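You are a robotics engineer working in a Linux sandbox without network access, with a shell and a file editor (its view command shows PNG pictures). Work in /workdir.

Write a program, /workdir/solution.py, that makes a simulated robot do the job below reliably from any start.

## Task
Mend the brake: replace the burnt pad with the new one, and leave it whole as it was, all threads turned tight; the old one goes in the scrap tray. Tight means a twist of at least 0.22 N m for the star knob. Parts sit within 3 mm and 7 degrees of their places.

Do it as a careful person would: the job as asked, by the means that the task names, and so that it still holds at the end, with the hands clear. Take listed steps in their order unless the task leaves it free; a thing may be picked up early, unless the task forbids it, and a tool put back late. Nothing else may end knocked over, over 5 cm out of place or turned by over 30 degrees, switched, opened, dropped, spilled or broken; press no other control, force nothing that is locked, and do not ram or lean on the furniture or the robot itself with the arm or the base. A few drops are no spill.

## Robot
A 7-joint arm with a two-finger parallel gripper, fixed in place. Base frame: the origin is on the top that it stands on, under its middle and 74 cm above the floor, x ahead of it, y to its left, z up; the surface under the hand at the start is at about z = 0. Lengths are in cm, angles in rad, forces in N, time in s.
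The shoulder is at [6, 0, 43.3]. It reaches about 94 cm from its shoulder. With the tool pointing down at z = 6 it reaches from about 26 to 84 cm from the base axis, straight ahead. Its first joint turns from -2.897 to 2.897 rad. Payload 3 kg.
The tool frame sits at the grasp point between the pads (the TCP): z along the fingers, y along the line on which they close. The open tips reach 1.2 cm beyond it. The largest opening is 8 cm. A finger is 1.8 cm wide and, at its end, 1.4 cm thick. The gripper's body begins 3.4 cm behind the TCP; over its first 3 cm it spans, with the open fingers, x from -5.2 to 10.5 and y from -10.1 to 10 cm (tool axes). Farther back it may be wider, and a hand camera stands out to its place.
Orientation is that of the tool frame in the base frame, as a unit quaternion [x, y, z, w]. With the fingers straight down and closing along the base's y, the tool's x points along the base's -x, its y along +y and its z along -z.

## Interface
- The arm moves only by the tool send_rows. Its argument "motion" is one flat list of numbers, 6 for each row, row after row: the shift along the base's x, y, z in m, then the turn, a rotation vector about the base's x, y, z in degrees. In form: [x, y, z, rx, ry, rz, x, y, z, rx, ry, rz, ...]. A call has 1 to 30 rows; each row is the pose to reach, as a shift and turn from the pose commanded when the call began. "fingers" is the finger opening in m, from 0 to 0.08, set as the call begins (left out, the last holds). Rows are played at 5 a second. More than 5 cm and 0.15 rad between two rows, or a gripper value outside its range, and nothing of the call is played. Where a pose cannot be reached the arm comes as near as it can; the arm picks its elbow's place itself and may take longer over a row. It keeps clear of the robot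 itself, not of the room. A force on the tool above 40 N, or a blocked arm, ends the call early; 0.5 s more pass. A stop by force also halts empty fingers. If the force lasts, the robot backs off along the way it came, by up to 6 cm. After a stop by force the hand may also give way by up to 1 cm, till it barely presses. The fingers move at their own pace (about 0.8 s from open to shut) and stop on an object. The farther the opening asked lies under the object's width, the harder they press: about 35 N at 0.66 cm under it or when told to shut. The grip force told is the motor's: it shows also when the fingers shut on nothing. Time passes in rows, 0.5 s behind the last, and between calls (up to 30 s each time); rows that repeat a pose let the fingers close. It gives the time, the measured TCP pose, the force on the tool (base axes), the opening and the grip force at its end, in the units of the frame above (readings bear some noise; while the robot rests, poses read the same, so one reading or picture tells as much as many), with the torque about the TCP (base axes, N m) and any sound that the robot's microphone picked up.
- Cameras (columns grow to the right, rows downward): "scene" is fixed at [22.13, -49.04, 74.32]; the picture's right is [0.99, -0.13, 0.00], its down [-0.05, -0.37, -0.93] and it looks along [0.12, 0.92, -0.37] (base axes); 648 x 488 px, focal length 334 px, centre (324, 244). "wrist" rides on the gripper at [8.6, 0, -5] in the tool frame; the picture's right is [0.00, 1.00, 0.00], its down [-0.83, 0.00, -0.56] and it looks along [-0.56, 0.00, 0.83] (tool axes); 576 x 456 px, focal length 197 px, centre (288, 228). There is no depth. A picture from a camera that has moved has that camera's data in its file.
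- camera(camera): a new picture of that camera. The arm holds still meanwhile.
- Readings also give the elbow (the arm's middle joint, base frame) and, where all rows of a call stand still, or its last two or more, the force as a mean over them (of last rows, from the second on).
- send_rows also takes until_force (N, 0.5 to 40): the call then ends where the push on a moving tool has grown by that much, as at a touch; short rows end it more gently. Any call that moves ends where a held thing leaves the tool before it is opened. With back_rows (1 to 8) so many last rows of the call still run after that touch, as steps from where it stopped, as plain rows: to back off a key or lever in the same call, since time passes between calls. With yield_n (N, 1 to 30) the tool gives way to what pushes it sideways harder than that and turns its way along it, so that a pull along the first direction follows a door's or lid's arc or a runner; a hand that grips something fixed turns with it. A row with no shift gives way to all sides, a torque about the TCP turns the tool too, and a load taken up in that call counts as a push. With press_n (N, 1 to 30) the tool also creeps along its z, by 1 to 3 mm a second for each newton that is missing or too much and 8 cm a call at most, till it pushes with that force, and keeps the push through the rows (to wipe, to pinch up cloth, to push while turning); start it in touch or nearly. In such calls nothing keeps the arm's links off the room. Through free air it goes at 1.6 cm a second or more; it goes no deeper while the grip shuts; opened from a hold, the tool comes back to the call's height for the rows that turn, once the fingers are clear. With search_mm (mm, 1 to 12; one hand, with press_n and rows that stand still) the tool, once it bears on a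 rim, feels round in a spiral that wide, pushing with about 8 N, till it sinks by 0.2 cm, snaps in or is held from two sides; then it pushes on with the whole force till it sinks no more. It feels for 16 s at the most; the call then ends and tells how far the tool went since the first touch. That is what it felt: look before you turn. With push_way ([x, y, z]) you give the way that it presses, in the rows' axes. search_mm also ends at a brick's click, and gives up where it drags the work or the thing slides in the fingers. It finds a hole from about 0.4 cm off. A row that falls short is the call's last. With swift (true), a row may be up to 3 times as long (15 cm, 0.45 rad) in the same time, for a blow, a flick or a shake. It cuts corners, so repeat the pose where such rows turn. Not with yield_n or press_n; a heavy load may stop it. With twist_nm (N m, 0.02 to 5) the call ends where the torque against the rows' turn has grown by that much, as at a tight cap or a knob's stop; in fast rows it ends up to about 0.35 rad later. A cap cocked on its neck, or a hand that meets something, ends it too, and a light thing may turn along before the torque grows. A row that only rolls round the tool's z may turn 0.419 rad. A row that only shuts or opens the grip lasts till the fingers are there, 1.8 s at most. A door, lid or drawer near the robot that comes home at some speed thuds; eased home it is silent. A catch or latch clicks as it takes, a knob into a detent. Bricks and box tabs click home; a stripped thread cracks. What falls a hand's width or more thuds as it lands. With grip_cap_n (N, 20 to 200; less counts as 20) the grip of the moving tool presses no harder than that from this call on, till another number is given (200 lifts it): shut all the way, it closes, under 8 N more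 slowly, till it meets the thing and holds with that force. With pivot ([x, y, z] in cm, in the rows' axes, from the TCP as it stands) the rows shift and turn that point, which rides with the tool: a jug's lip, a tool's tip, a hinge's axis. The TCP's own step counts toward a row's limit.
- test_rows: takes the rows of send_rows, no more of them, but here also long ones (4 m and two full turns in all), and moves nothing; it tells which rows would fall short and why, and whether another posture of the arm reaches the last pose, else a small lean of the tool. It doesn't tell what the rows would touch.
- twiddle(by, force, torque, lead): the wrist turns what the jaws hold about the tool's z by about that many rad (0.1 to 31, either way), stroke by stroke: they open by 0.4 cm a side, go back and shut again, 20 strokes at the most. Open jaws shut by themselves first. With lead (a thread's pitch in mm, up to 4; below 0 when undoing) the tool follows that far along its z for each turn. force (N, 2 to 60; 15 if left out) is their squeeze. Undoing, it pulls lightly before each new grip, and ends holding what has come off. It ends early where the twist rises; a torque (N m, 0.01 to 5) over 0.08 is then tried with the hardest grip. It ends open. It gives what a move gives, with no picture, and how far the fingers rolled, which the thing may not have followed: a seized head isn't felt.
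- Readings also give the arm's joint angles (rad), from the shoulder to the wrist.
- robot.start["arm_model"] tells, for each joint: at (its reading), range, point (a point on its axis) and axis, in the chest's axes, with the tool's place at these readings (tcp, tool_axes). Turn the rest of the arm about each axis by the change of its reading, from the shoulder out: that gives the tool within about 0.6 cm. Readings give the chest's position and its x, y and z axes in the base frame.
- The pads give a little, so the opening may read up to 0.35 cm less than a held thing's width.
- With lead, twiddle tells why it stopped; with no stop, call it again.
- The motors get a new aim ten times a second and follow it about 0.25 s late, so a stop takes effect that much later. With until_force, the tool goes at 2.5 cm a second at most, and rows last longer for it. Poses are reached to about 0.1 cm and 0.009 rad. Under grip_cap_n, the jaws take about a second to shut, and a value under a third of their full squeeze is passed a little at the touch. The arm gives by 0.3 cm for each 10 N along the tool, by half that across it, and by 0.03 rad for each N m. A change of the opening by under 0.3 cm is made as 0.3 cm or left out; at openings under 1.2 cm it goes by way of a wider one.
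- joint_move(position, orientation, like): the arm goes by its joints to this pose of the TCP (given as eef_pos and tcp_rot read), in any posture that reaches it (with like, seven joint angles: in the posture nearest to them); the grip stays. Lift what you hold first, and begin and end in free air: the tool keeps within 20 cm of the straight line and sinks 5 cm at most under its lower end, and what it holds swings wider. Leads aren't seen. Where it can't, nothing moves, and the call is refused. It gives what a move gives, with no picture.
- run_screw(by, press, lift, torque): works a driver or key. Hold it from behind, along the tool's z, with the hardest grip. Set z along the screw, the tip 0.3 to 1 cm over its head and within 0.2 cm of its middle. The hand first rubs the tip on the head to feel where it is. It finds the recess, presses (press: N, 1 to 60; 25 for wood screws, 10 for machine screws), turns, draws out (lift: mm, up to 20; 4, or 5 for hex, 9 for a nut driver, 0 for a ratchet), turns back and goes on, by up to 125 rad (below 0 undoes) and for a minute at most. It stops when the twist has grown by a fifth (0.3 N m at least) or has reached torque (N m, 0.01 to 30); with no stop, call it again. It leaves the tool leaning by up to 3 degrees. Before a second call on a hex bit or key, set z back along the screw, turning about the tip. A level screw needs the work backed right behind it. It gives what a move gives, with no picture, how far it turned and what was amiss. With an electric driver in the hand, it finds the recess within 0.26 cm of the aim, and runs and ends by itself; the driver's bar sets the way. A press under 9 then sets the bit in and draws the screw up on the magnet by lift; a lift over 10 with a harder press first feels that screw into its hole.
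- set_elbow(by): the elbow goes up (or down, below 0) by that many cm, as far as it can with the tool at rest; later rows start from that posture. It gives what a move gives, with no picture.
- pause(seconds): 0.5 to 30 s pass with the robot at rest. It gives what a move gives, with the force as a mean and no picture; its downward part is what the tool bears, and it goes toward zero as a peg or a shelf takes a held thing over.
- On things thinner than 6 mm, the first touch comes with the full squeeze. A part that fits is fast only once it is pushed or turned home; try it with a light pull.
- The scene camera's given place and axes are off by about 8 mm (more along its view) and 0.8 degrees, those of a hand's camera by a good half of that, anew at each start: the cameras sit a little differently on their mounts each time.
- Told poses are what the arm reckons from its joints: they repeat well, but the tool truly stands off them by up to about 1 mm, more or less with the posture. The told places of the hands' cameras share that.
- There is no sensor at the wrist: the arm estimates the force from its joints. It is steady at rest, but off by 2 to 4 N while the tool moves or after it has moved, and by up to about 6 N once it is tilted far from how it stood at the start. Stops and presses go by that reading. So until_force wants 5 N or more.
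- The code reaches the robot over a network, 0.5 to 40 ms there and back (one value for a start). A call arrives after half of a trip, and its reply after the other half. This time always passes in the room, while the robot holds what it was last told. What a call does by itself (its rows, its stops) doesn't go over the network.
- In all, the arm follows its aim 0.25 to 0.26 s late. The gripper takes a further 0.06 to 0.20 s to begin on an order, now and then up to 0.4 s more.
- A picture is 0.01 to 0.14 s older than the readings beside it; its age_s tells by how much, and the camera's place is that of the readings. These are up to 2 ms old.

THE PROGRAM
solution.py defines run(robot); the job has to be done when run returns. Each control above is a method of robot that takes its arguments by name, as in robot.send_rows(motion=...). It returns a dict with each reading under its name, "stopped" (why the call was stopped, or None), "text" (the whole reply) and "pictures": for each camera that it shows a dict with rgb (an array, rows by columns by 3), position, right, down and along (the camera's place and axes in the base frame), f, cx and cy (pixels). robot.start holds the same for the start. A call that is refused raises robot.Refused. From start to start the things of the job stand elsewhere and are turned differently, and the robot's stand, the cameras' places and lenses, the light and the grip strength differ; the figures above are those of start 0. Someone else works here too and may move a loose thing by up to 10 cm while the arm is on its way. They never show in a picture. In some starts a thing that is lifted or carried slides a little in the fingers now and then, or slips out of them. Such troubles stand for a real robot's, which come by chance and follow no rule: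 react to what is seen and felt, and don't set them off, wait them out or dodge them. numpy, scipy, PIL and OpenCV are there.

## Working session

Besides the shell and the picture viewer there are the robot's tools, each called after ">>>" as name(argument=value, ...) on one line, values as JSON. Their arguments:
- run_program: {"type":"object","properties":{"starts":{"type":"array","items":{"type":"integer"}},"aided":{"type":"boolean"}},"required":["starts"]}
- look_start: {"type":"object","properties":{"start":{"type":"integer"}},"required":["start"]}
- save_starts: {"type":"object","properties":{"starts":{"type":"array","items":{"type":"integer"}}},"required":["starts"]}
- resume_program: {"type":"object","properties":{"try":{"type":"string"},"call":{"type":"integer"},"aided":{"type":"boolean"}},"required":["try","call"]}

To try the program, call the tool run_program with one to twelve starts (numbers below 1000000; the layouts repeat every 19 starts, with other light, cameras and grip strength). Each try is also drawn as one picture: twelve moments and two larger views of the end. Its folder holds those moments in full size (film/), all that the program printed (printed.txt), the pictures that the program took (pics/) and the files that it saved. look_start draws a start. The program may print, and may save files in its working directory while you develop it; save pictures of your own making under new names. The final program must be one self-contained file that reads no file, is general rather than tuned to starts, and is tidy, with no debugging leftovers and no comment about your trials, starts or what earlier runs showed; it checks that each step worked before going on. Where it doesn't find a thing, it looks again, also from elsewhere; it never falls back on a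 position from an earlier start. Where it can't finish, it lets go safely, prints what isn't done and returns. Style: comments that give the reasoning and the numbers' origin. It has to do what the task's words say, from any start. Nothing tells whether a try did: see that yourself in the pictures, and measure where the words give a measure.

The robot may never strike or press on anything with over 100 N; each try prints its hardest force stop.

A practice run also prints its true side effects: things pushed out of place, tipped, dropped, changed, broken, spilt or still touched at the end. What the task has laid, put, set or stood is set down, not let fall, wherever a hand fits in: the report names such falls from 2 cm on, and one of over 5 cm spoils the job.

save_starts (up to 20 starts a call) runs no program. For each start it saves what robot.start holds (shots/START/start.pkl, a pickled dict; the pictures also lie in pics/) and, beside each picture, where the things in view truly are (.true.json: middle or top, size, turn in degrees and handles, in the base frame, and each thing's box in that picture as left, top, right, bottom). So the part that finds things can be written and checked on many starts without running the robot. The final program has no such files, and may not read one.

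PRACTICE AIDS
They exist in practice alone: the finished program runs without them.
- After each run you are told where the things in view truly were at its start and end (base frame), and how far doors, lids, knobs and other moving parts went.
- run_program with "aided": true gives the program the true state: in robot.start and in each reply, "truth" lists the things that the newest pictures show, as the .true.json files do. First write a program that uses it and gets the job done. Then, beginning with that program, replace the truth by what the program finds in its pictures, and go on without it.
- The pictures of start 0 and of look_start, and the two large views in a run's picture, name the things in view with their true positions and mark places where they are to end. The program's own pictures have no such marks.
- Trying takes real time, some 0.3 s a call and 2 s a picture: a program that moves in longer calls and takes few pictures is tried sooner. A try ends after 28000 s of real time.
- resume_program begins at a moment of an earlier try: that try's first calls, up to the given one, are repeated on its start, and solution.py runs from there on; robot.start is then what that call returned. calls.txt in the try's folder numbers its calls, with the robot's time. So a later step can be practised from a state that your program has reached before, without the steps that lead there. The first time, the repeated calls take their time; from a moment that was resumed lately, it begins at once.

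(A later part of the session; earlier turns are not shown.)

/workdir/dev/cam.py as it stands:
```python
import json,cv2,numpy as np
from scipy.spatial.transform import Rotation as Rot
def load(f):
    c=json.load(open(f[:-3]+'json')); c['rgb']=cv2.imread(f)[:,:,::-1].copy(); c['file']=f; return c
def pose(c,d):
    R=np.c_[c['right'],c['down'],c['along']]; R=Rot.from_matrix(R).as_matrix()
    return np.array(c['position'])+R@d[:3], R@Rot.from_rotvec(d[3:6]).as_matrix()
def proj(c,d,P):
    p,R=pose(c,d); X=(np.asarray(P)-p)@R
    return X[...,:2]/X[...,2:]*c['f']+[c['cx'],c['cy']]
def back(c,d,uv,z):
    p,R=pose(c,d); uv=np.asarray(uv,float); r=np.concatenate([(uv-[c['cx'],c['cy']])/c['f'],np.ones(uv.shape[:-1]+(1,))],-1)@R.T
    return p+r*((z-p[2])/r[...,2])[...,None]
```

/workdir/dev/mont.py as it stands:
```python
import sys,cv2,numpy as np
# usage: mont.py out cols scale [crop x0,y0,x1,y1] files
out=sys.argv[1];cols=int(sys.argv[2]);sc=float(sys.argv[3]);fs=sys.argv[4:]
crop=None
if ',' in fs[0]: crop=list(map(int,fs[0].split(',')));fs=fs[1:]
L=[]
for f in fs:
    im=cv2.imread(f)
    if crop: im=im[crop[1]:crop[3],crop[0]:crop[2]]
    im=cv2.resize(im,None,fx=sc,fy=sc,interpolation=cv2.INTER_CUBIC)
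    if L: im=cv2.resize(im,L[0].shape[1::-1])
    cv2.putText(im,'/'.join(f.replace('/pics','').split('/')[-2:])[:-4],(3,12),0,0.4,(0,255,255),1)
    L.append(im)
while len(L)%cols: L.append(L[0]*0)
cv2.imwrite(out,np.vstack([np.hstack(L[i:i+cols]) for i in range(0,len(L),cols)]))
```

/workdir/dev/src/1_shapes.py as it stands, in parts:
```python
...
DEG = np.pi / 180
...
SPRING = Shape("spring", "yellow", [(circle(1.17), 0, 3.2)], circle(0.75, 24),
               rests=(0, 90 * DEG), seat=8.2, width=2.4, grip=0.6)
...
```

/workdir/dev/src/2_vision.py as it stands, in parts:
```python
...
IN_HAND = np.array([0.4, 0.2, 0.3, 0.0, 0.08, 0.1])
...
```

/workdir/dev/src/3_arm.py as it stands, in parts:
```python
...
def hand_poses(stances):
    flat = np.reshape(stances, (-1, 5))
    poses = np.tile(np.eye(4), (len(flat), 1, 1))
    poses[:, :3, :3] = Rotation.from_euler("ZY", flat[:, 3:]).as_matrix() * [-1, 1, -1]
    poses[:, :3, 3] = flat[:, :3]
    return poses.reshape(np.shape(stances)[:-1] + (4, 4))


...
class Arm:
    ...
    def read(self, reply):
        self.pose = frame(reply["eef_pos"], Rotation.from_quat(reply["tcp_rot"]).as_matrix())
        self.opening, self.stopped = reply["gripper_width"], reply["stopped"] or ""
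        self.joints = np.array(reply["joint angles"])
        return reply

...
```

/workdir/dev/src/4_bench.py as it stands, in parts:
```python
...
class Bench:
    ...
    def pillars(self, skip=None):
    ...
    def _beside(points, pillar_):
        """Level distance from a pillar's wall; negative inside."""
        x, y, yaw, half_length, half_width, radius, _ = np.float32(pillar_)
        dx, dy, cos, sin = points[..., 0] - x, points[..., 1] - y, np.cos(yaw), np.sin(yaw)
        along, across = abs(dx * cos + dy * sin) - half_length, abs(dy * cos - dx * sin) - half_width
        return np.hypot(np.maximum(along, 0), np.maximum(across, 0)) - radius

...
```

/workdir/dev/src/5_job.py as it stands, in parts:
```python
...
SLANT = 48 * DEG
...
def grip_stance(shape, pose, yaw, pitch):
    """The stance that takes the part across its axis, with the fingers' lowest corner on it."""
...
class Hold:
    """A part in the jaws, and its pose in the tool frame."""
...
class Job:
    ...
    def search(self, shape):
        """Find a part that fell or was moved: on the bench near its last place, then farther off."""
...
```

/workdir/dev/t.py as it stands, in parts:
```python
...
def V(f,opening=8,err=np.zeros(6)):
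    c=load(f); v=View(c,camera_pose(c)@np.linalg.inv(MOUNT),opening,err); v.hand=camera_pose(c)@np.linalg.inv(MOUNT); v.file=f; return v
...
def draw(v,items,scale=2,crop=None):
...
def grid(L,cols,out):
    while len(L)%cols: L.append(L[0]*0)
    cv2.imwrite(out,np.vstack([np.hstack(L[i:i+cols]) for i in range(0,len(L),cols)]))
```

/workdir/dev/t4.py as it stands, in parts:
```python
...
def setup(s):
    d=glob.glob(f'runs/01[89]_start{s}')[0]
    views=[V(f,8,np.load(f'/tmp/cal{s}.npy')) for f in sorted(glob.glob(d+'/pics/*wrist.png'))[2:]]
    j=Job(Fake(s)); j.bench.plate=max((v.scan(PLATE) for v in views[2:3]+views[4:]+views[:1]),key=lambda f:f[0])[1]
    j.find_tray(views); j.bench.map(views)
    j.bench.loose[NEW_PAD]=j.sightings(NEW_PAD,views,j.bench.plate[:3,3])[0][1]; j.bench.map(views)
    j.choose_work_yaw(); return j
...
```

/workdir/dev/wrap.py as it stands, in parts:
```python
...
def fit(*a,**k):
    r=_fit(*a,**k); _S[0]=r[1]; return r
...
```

```bash
cd /workdir; grep -v ' pic$' runs/021_start7/log.txt | cut -c1-165 | sed -n '231,500p' | grep -v -e 'choose' -e refit_plate -e pause -e set_elbow -e ' test ' | awk '!/send_rows/ || /stopped/ || /\[ *-?[0-9]\.[0-9]+ +[0-9]/'
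```

```text
pick spring
   confirm spring [48.53 -8.12  1.6 ] y-0.0 t0.0 s0.96 TRUE [48.7, -8.1, 1.6] y-155.0 t0
   confirm spring [48.54 -8.13  1.6 ] y-0.0 t0.0 s0.90 TRUE [48.7, -8.1, 1.6] y-155.0 t0
   #315 send_rows t732 [48.54, -7.82, 2.11] F [1.5, -0.2, 1.5] w 2.17 32.4   [ 0.13  0.8  -0.08  2.23 -1.41  0.79 -0.16]
thread
   refit_hold spring [46.1  35.36 15.68] y-0.1 t4.6 in-tool [-1.59  0.07  1.54] lp 52.6 s0.59 TRUE [46.2, 35.3, 15.8] y-156.0 t0
   refit_hold spring [46.3  24.42 15.62] y-0.1 t1.7 in-tool [-1.55  0.09  1.43] lp 54.3 s0.52 TRUE [46.4, 24.4, 15.6] y-156.0 t5
   #327 send_rows t756 [46.38, 24.68, 12.7] F [0.7, 1.2, 0.7] w 2.17 31.8  stopped in row 5: the force on the tool changed by as much as was aske 
   lower 2.40
   refit_hold spring [46.02 35.43 15.75] y0.1 t5.5 in-tool [-1.58  0.06  1.49] lp 53.5 s0.64 TRUE [46.1, 35.4, 15.8] y-156.0 t0
   refit_hold spring [46.35 24.48 15.54] y-0.1 t2.3 in-tool [-1.61  0.08  1.37] lp 55.8 s0.57 TRUE [46.4, 24.4, 15.6] y-156.0 t5
TROUBLE the spring has tilted in the jaws (last support 0.57)
recover
park
   refit_hold spring [48.52 -7.69  7.63] y0.1 t1.2 in-tool [-1.59  0.08  1.52] lp 53.1 s0.64 TRUE [48.6, -7.7, 7.7] y-156.0 t4
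   #340 send_rows t782 [48.65, -7.46, 2.14] F [0.3, -0.8, 1.5] w 2.17 31.9  stopped in row 8: the force on the tool changed by as much as was aske 
   lower -0.08
   confirm spring [48.57 -7.8   1.6 ] y-0.5 t0.0 s0.94 TRUE [48.7, -7.8, 1.6] y-156.0 t0
pick spring
   confirm spring [48.55 -7.81  1.6 ] y-0.5 t0.0 s0.94 TRUE [48.7, -7.8, 1.6] y-156.0 t0
   confirm spring [48.56 -7.84  1.6 ] y-0.5 t0.0 s0.87 TRUE [48.7, -7.8, 1.6] y-156.0 t0
   #351 send_rows t794 [48.57, -7.55, 2.13] F [2.6, -0.5, 1.5] w 2.17 32.2   [ 0.15  0.8  -0.09  2.23 -1.4   0.78 -0.16]
thread
   #356 send_rows t808 [46.13, 35.64, 16.32] F [0.6, 0.7, 1.4] w 0.0 24.2  stopped in row 16: the held thing left the tool; the commanded pose is 
TROUBLE stopped in row 16: the held thing left the tool; the commanded pose is now the measured one (last support 0.87)
recover
search spring
inspect spring
   inspect [46.06 35.5   1.6 ] y0.0 t0.0 TRUE [46.2, 35.6, 1.6] y-161.0 t0
pick spring
   confirm spring [46.07 35.59  1.6 ] y0.0 t0.0 s0.92 TRUE [46.2, 35.6, 1.6] y-161.0 t0
   confirm spring [46.07 35.53  1.6 ] y0.0 t0.0 s0.87 TRUE [46.2, 35.6, 1.6] y-161.0 t0
   #378 send_rows t834 [46.14, 35.84, 2.08] F [1.1, -0.9, -0.2] w 2.28 32.3   [ 0.87  1.14 -0.02  1.39 -0.33  1.4  -0.28]
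thread
   refit_hold spring [46.02 35.44 15.72] y15.2 t5.2 in-tool [-1.64  0.05  1.54] lp 53.0 s0.78 TRUE [46.1, 35.4, 15.9] y-146.0 t1
   refit_hold spring [46.3  24.43 15.55] y15.4 t2.9 in-tool [-1.63  0.06  1.38] lp 55.7 s0.57 TRUE [46.4, 24.3, 15.6] y-146.0 t5
TROUBLE the spring has tilted in the jaws (last support 0.57)
recover
park
   refit_hold spring [48.53 -7.7   7.71] y15.5 t1.5 in-tool [-1.58  0.06  1.49] lp 53.3 s0.71 TRUE [48.7, -7.7, 7.8] y-146.0 t4
   #392 send_rows t860 [48.61, -7.43, 2.18] F [1.9, 0.7, 1.4] w 2.2 31.9  stopped in row 7: the force on the tool changed by as much as was aske 
   lower -0.01
   confirm spring [48.53 -7.84  1.6 ] y15.4 t0.0 s0.99 TRUE [48.7, -7.8, 1.6] y-159.0 t0
pick spring
   confirm spring [48.53 -7.82  1.6 ] y15.4 t0.0 s0.93 TRUE [48.7, -7.8, 1.6] y-159.0 t0
   confirm spring [48.55 -7.88  1.6 ] y15.4 t0.0 s0.92 TRUE [48.7, -7.8, 1.6] y-159.0 t0
   #404 send_rows t874 [48.56, -7.56, 2.02] F [1.6, 0.5, 1.3] w 2.2 31.9   [ 0.28  0.81 -0.22  2.24 -1.31  0.7  -0.19]
thread
   refit_hold spring [46.07 35.41 15.79] y15.5 t5.1 in-tool [-1.54  0.05  1.44] lp 53.2 s0.79 TRUE [46.1, 35.4, 15.9] y-158.0 t0
   refit_hold spring [46.28 24.48 15.54] y15.5 t5.2 in-tool [-1.61  0.07  1.19] lp 58.3 s0.58 TRUE [46.4, 24.3, 15.6] y-158.0 t5
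TROUBLE the spring has tilted in the jaws (last support 0.58)
recover
park
   refit_hold spring [48.57 -7.59  7.67] y15.4 t10.7 in-tool [-1.85  0.06  1.06] lp 62.3 s0.76 TRUE [48.7, -7.9, 7.8] y-158.0 t4
   lower -0.26
   confirm spring [48.5  -8.05  1.6 ] y15.4 t0.0 s0.96 TRUE [48.6, -8.0, 1.6] y-158.0 t0
pick spring
   confirm spring [48.5  -8.09  1.6 ] y15.4 t0.0 s0.97 TRUE [48.6, -8.0, 1.6] y-158.0 t0
   confirm spring [48.49 -8.08  1.6 ] y15.4 t0.0 s0.85 TRUE [48.6, -8.0, 1.6] y-158.0 t0
   #431 send_rows t920 [48.56, -7.79, 2.06] F [0.6, 0.3, 1.4] w 2.2 31.2   [ 0.28  0.81 -0.22  2.24 -1.32  0.7  -0.18]
thread
   refit_hold spring [46.03 35.41 15.71] y15.4 t5.1 in-tool [-1.6   0.07  1.49] lp 53.0 s0.79 TRUE [46.1, 35.4, 15.9] y-157.0 t0
   refit_hold spring [46.25 24.68 15.71] y15.1 t9.3 in-tool [-1.71  0.09  1.02] lp 61.9 s0.59 TRUE [46.4, 24.4, 15.7] y-157.0 t5
TROUBLE the spring has tilted in the jaws (last support 0.59)
recover
park
   #443 send_rows t945 [50.58, 2.85, 32.08] F [2.0, 0.4, 1.0] w 0.0 22.9  stopped in row 20: the held thing left the tool; the commanded pose is 
TROUBLE stopped in row 20: the held thing left the tool; the commanded pose is now the measured one (last support 0.59)
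recover
search spring
inspect spring
   inspect [50.31 -1.06  1.17] y85.6 t90.0 TRUE [50.4, -1.0, 1.1] y175.0 t90
pick spring
   confirm spring [50.48 -1.16  1.17] y84.3 t90.0 s0.87 TRUE [50.4, -1.0, 1.1] y175.0 t90
   confirm spring [50.47 -1.2   1.17] y83.2 t90.0 s0.87 TRUE [50.4, -1.0, 1.1] y175.0 t90
   #466 send_rows t979 [50.43, -1.26, 1.67] F [0.6, -1.0, 1.5] w 2.17 31.7   [ 1.03  1.08 -0.67  2.28  0.74  0.31  1.5 ]
park
   refit_hold spring [51.63 -6.94  7.7 ] y83.9 t9.3 in-tool [-1.12  0.04  1.24] lp 61.2 s0.83 TRUE [51.6, -6.8, 7.9] y152.0 t170
   #473 send_rows t993 [51.43, -7.44, 1.64] F [1.0, -2.2, 2.2] w 2.17 32.5  stopped in row 8: the force on the tool changed by as much as was aske 
   lower -0.19
   confirm spring [51.49 -7.3   1.6 ] y84.3 t0.0 s0.97 TRUE [51.5, -7.2, 1.6] y152.0 t180
pick spring
   confirm spring [51.47 -7.16  1.6 ] y84.3 t0.0 s0.95 TRUE [51.5, -7.2, 1.6] y152.0 t180
   confirm spring [51.47 -7.18  1.6 ] y84.3 t0.0 s0.93 TRUE [51.5, -7.2, 1.6] y152.0 t180
   #487 send_rows t1012 [51.78, -7.21, 2.08] F [1.9, -1.4, 1.9] w 2.24 32.3   [-0.09  1.01 -0.03  1.67 -0.07  1.3  -0.08]
thread
   #490 send_rows t1017 [51.74, -7.21, 30.77] F [1.1, -2.0, 1.2] w 0.0 24.4  stopped in row 11: the held thing left the tool; the commanded pose is 
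TROUBLE stopped in row 11: the held thing left the tool; the commanded pose is now the measured one (last support 0.93)
recover
search spring
inspect spring
   inspect [56.6  -6.94  1.17] y0.4 t90.0 TRUE [56.8, -6.8, 1.1] y91.0 t90
pick spring
   confirm spring [56.55 -6.99  1.17] y-0.4 t90.0 s0.60 TRUE [56.8, -6.8, 1.1] y91.0 t90
TROUBLE the spring is not where it was (last support 0.25)
recover
search spring
inspect spring
   inspect [56.69 -6.88  0.87] y-13.5 t83.1 TRUE [56.8, -6.8, 1.1] y91.0 t90
pick spring
   confirm spring [56.38 -6.96  0.87] y-13.0 t83.1 s0.88 TRUE [56.8, -6.8, 1.1] y91.0 t90
   #534 send_rows t1085 [56.21, -6.97, 1.32] F [0.6, -1.6, 2.3] w 4.29 0.0  stopped in row 11: the force on the tool passed its limit at 40 N (the 
TROUBLE stopped in row 11: the force on the tool passed its limit at 40 N (the readings are from after the stop); the commanded pose is now the measured one (last su
recover
pick spring
   confirm spring [56.29 -6.96  0.87] y-14.0 t83.1 s0.82 TRUE [56.8, -6.8, 1.1] y91.0 t90
   #544 send_rows t1102 [56.13, -7.01, 1.42] F [0.9, -1.3, 1.9] w 4.29 0.2  stopped in row 12: the force on the tool changed by as much as was ask 
TROUBLE the hand met something on its way to the spring (last support 0.82)
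recover
search spring
inspect spring
   inspect [56.65 -6.92  1.17] y0.3 t90.0 TRUE [56.8, -6.8, 1.1] y91.0 t90
pick spring
   confirm spring [56.51 -6.99  1.17] y-0.3 t90.0 s0.65 TRUE [56.8, -6.8, 1.1] y91.0 t90
   confirm spring [56.22 -6.93  1.17] y-0.1 t90.0 s0.33 TRUE [56.8, -6.8, 1.1] y91.0 t90
   #568 send_rows t1142 [56.3, -7.04, 1.53] F [1.2, -1.8, 0.7] w 2.17 32.2   [-0.58  0.94  0.42  1.92 -0.62  0.8  -2.86]
park
   #574 send_rows t1149 [56.3, -7.03, 20.83] F [1.2, -1.5, -1.0] w 0.0 25.0  stopped in row 8: the held thing left the tool; the commanded pose is  
TROUBLE stopped in row 8: the held thing left the tool; the commanded pose is now the measured one (last support 0.33)
recover
search spring
inspect spring
   inspect [66.54 -7.95  1.17] y162.0 t90.0 TRUE [66.7, -7.8, 1.1] y71.0 t90
pick spring
   confirm spring [66.5  -7.99  1.17] y161.2 t90.0 s0.58 TRUE [66.7, -7.8, 1.1] y71.0 t90
   confirm spring [66.52 -7.96  1.17] y158.0 t90.0 s0.46 TRUE [66.7, -7.8, 1.1] y71.0 t90
   #606 send_rows t1193 [66.62, -7.98, 1.66] F [0.8, -0.9, 2.1] w 2.17 32.3   [-0.52  1.02  0.3   1.76 -2.2   0.27 -1.08]
park
   #611 send_rows t1206 [50.7, 39.2, 34.22] F [1.7, -2.1, 0.7] w 0.0 22.5  stopped in row 19: the held thing left the tool; the commanded pose is 
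TROUBLE stopped in row 19: the held thing left the tool; the commanded pose is now the measured one (last support 0.46)
recover
END cpu 36
```

```bash
cd /workdir; grep -n -B1 'refit_hold spring' runs/021_start7/log.txt | grep pic | head -20 | tr '\n' ' '; ls runs/021_start7/pics | sed -n 1,200p | grep png | tr '\n' ' '
```

```text
274-   #296 pic 281-   #302 pic 303-   #323 pic 311-   #332 pic 318-   #338 pic 367-   #384 pic 374-   #390 pic 397-   #412 pic 404-   #418 pic 426-   #439 pic 460-   #471 pic 000_scene.png 000_wrist.png 003_wrist.png 007_wrist.png 012_wrist.png 018_wrist.png 024_wrist.png 029_wrist.png 035_wrist.png 039_wrist.png 053_wrist.png 058_wrist.png 063_wrist.png 068_wrist.png 085_wrist.png 088_wrist.png 091_wrist.png 097_wrist.png 106_wrist.png 111_wrist.png 116_wrist.png 126_wrist.png 132_wrist.png 137_wrist.png 147_wrist.png 152_wrist.png 157_wrist.png 160_wrist.png 168_wrist.png 174_wrist.png 182_wrist.png 185_wrist.png 200_wrist.png 204_wrist.png 207_wrist.png 216_wrist.png 219_wrist.png 224_wrist.png 226_wrist.png 236_wrist.png 241_wrist.png 244_wrist.png 251_wrist.png 253_wrist.png 260_wrist.png 262_wrist.png 272_wrist.png 276_wrist.png 279_wrist.png 284_wrist.png 287_wrist.png 294_wrist.png 296_wrist.png 305_wrist.png 311_wrist.png 314_wrist.png 322_wrist.png 324_wrist.png 331_wrist.png 336_wrist.png 340_wrist.png 343_wrist.png 350_wrist.png 353_wrist.png 360_wrist.png 362_wrist.png 368_wrist.png 373_wrist.png 378_wrist.png 381_wrist.png 395_wrist.png 398_wrist.png 401_wrist.png 405_wrist.png 409_wrist.png 414_wrist.png 416_wrist.png 422_wrist.png 427_wrist.png 432_wrist.png 435_wrist.png 443_wrist.png 445_wrist.png 451_wrist.png 456_wrist.png 460_wrist.png 463_wrist.png 471_wrist.png 473_wrist.png 484_wrist.png 487_wrist.png 490_wrist.png 497_wrist.png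 500_wrist.png 506_wrist.png 511_wrist.png 518_wrist.png 521_wrist.png 533_wrist.png 536_wrist.png 
```

```bash
cd /workdir; cat >> dev/t.py <<'E'
import re
def runpics(d):
    log=open(d+'/log.txt').read()
    ns=[int(x) for x in re.findall(r'#(\d+) pic',log)]; fs=sorted(glob.glob(d+'/pics/*wrist.png'),key=lambda f:int(os.path.basename(f).split('_')[0]))[1:]
    m=re.search(r'survey \[([^\]]*)\]',log); err=np.array(m.group(1).split(),float)/[1,1,1,57,57,57] if m else np.zeros(6)
    return dict(zip(ns,fs)),err
E
cat > /tmp/a.py <<'E'
exec(open('/workdir/dev/t.py').read())
P,err=runpics('runs/021_start7'); L=[]
for n in (294,296,302,321,323,338,384,418):
    if n not in P: print('no',n); continue
    v=V(P[n],2.2,err); st=np.r_[v.hand[:3,3],np.arctan2(-v.hand[0,1],v.hand[1,1]),0]
    g=v.hand@np.linalg.inv(hand_poses(grip_stance(SPRING,np.eye(4),0,SLANT)))
    po,s=fit([v],SPRING,g,IN_HAND,st[3],(16,8,4,2)); print(n,s,Hold(SPRING,np.linalg.inv(v.hand)@po).level_pitch/DEG)
    L.append(np.vstack([draw(v,[(SPRING,g)],5,(245,215,331,305)),draw(v,[(SPRING,po)],5,(245,215,331,305))]))
grid(L,4,'/tmp/m.png')
E
python3 /tmp/a.py
```

```text
294 0.7894736842105263 53.703259995977156
296 0.6172839506172839 48.375193143072494
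302 0.6739130434782609 53.175317466928185
321 0.6808510638297872 53.00499508569899
323 0.5128205128205128 48.01827594549465
338 0.7532467532467533 52.68643511369022
384 0.4583333333333333 47.76393572292909
418 0.6710526315789473 52.390455901850736
```

View /tmp/m.png

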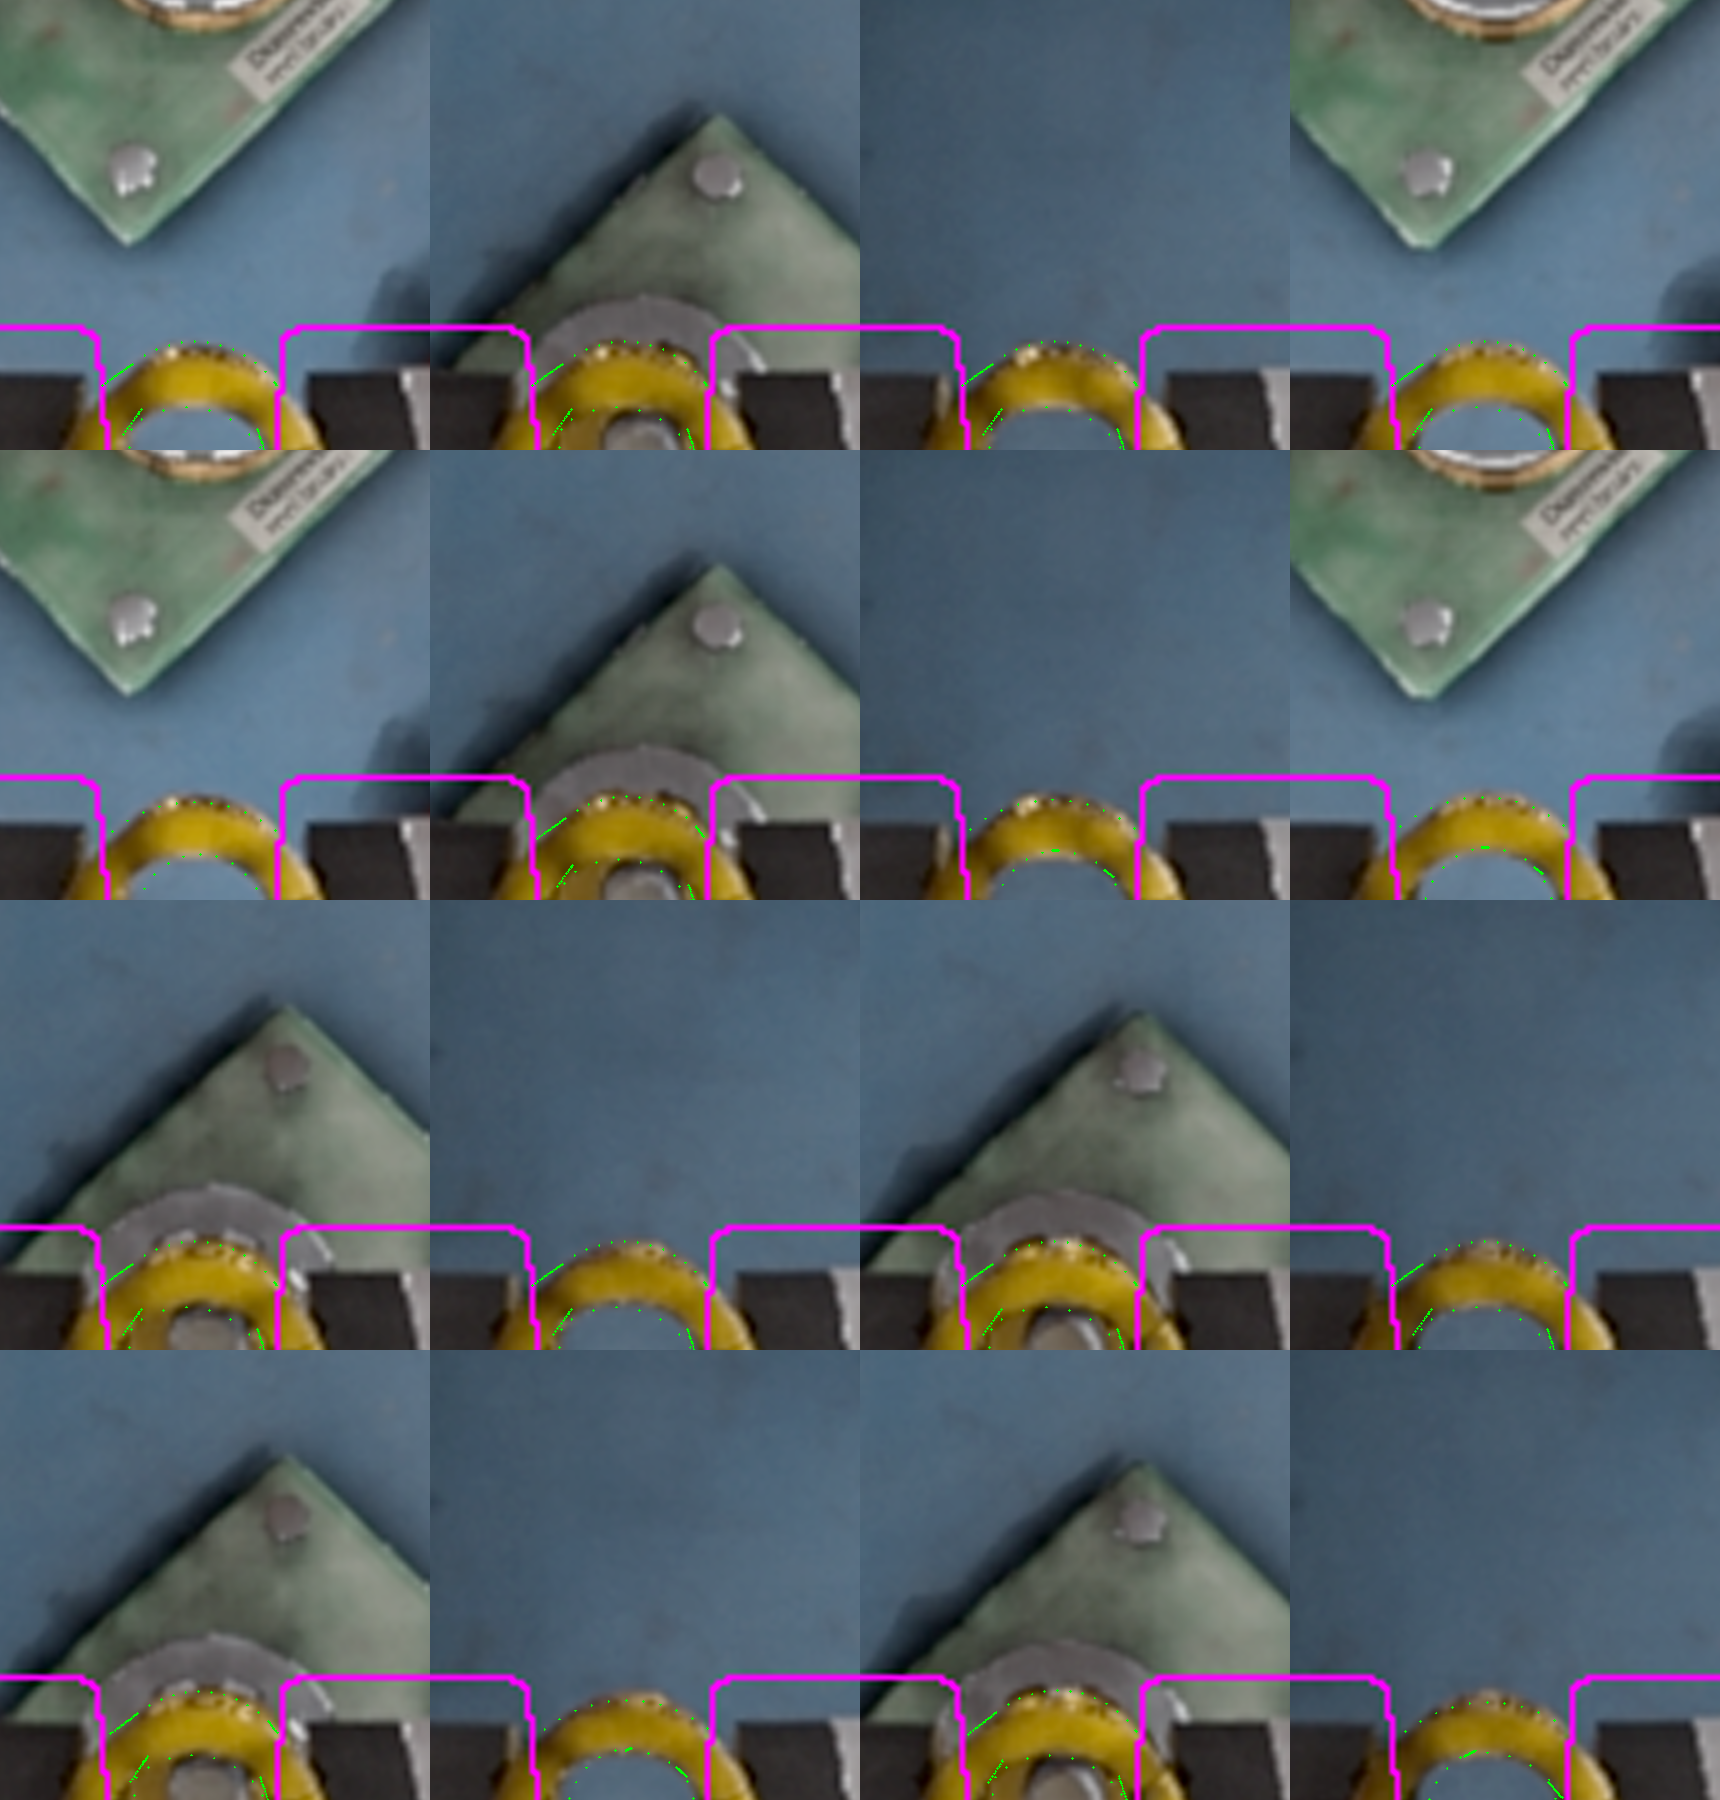

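```bash
cd /workdir; sed -i 's/5,(245,215,331,305)/6,(245,275,331,350)/g; s/for n in (294,296,302,321,323,338,384,418)/for n in (294,296,302,418)/' /tmp/a.py; python3 /tmp/a.py
```

```text
294 0.7894736842105263 53.703259995977156
296 0.6172839506172839 48.375193143072494
302 0.6739130434782609 53.175317466928185
418 0.6710526315789473 52.390455901850736
```

View /tmp/m.png

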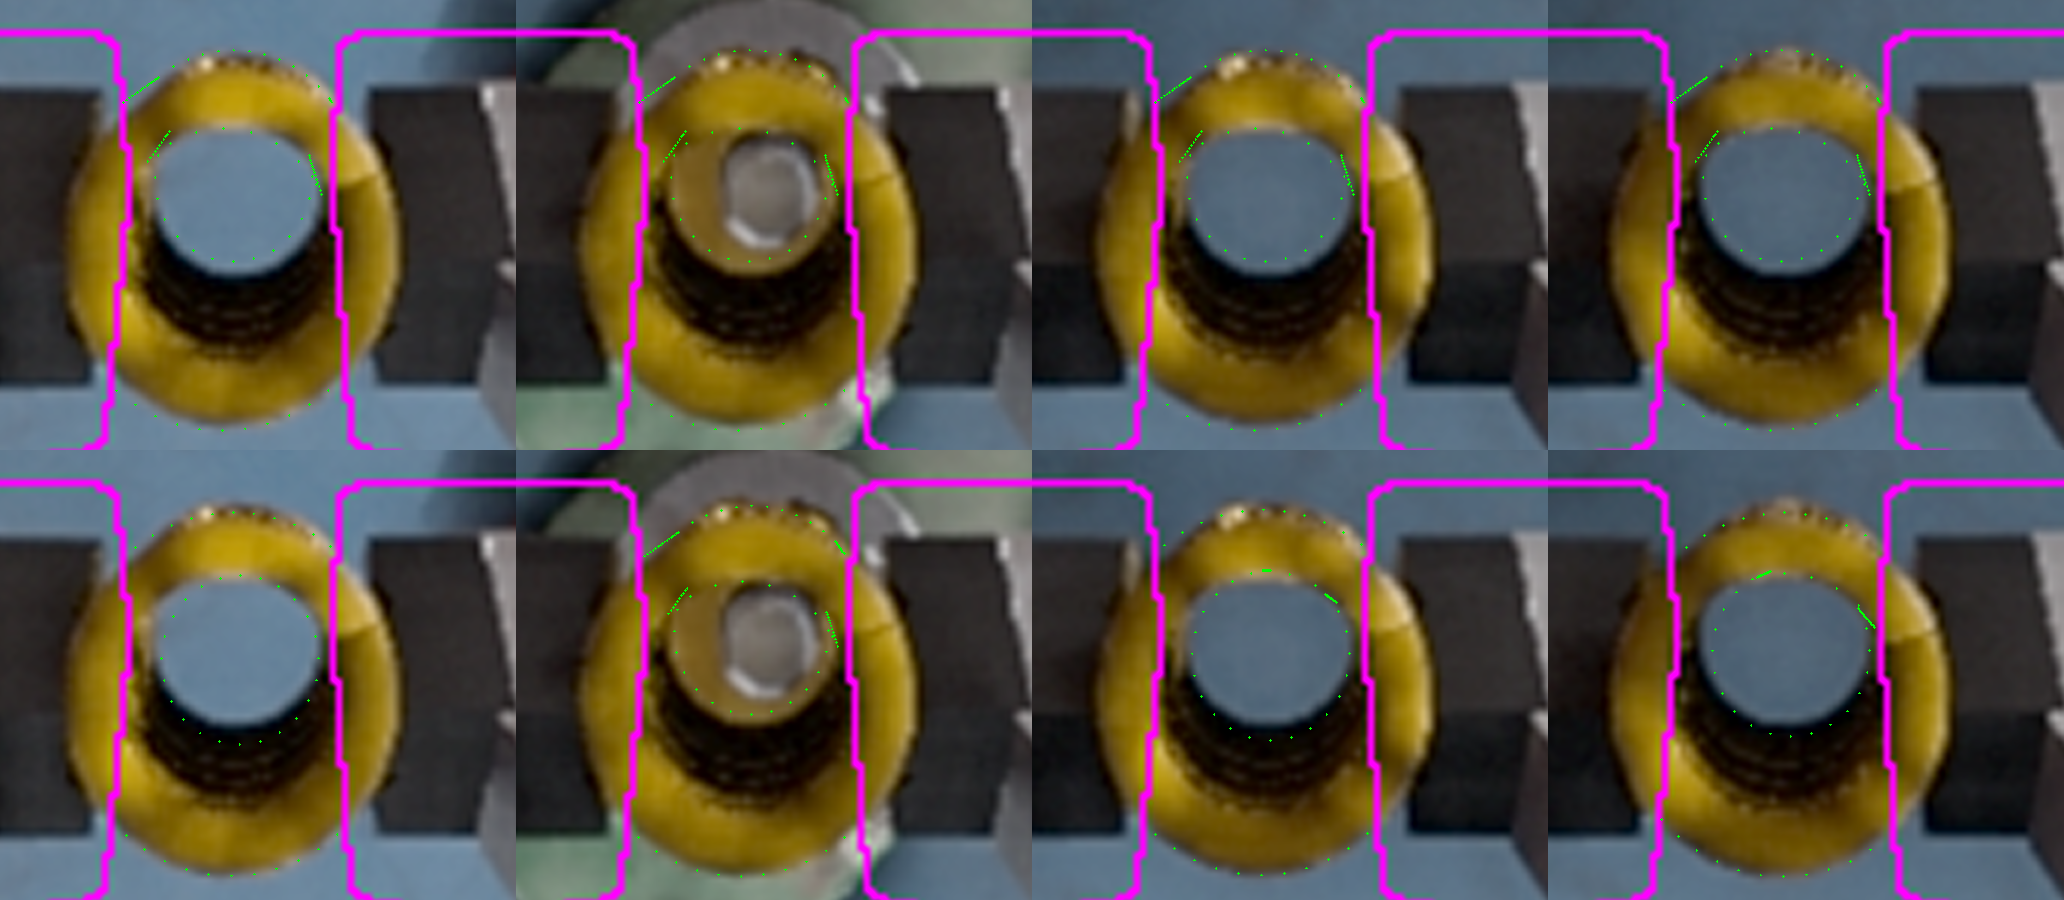

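```bash
cd /workdir; python3 dev/mont.py /tmp/m.png 3 1.0 runs/021_start7/pics/000_scene.png runs/021_start7/pics/007_wrist.png runs/021_start7/pics/018_wrist.png $(ls runs/021_start7/film/* | sed -n '6p;9p;12p'); cat > /tmp/a.py <<'E'
__name__='x'; exec(open('/workdir/dev/t4.py').read())
j=setup(7)
im=np.dstack([np.uint8(np.clip(j.bench.room*5+60,0,255))*(j.bench.room>0)]*3).copy()
x,y=np.meshgrid(*[np.arange(-130,131.)]*2)
for p in j.bench.pillars(): im[j.bench._beside(np.dstack([x,y]),p)<.3]=(0,0,255)
im[::10,::10]=(0,255,0)
im=cv2.resize(im[::-1][30:210,105:245],None,fx=4,fy=4,interpolation=cv2.INTER_NEAREST); cv2.imwrite('/tmp/m2.png',im)
E
python3 /tmp/a.py
```

```text
(no output)
```

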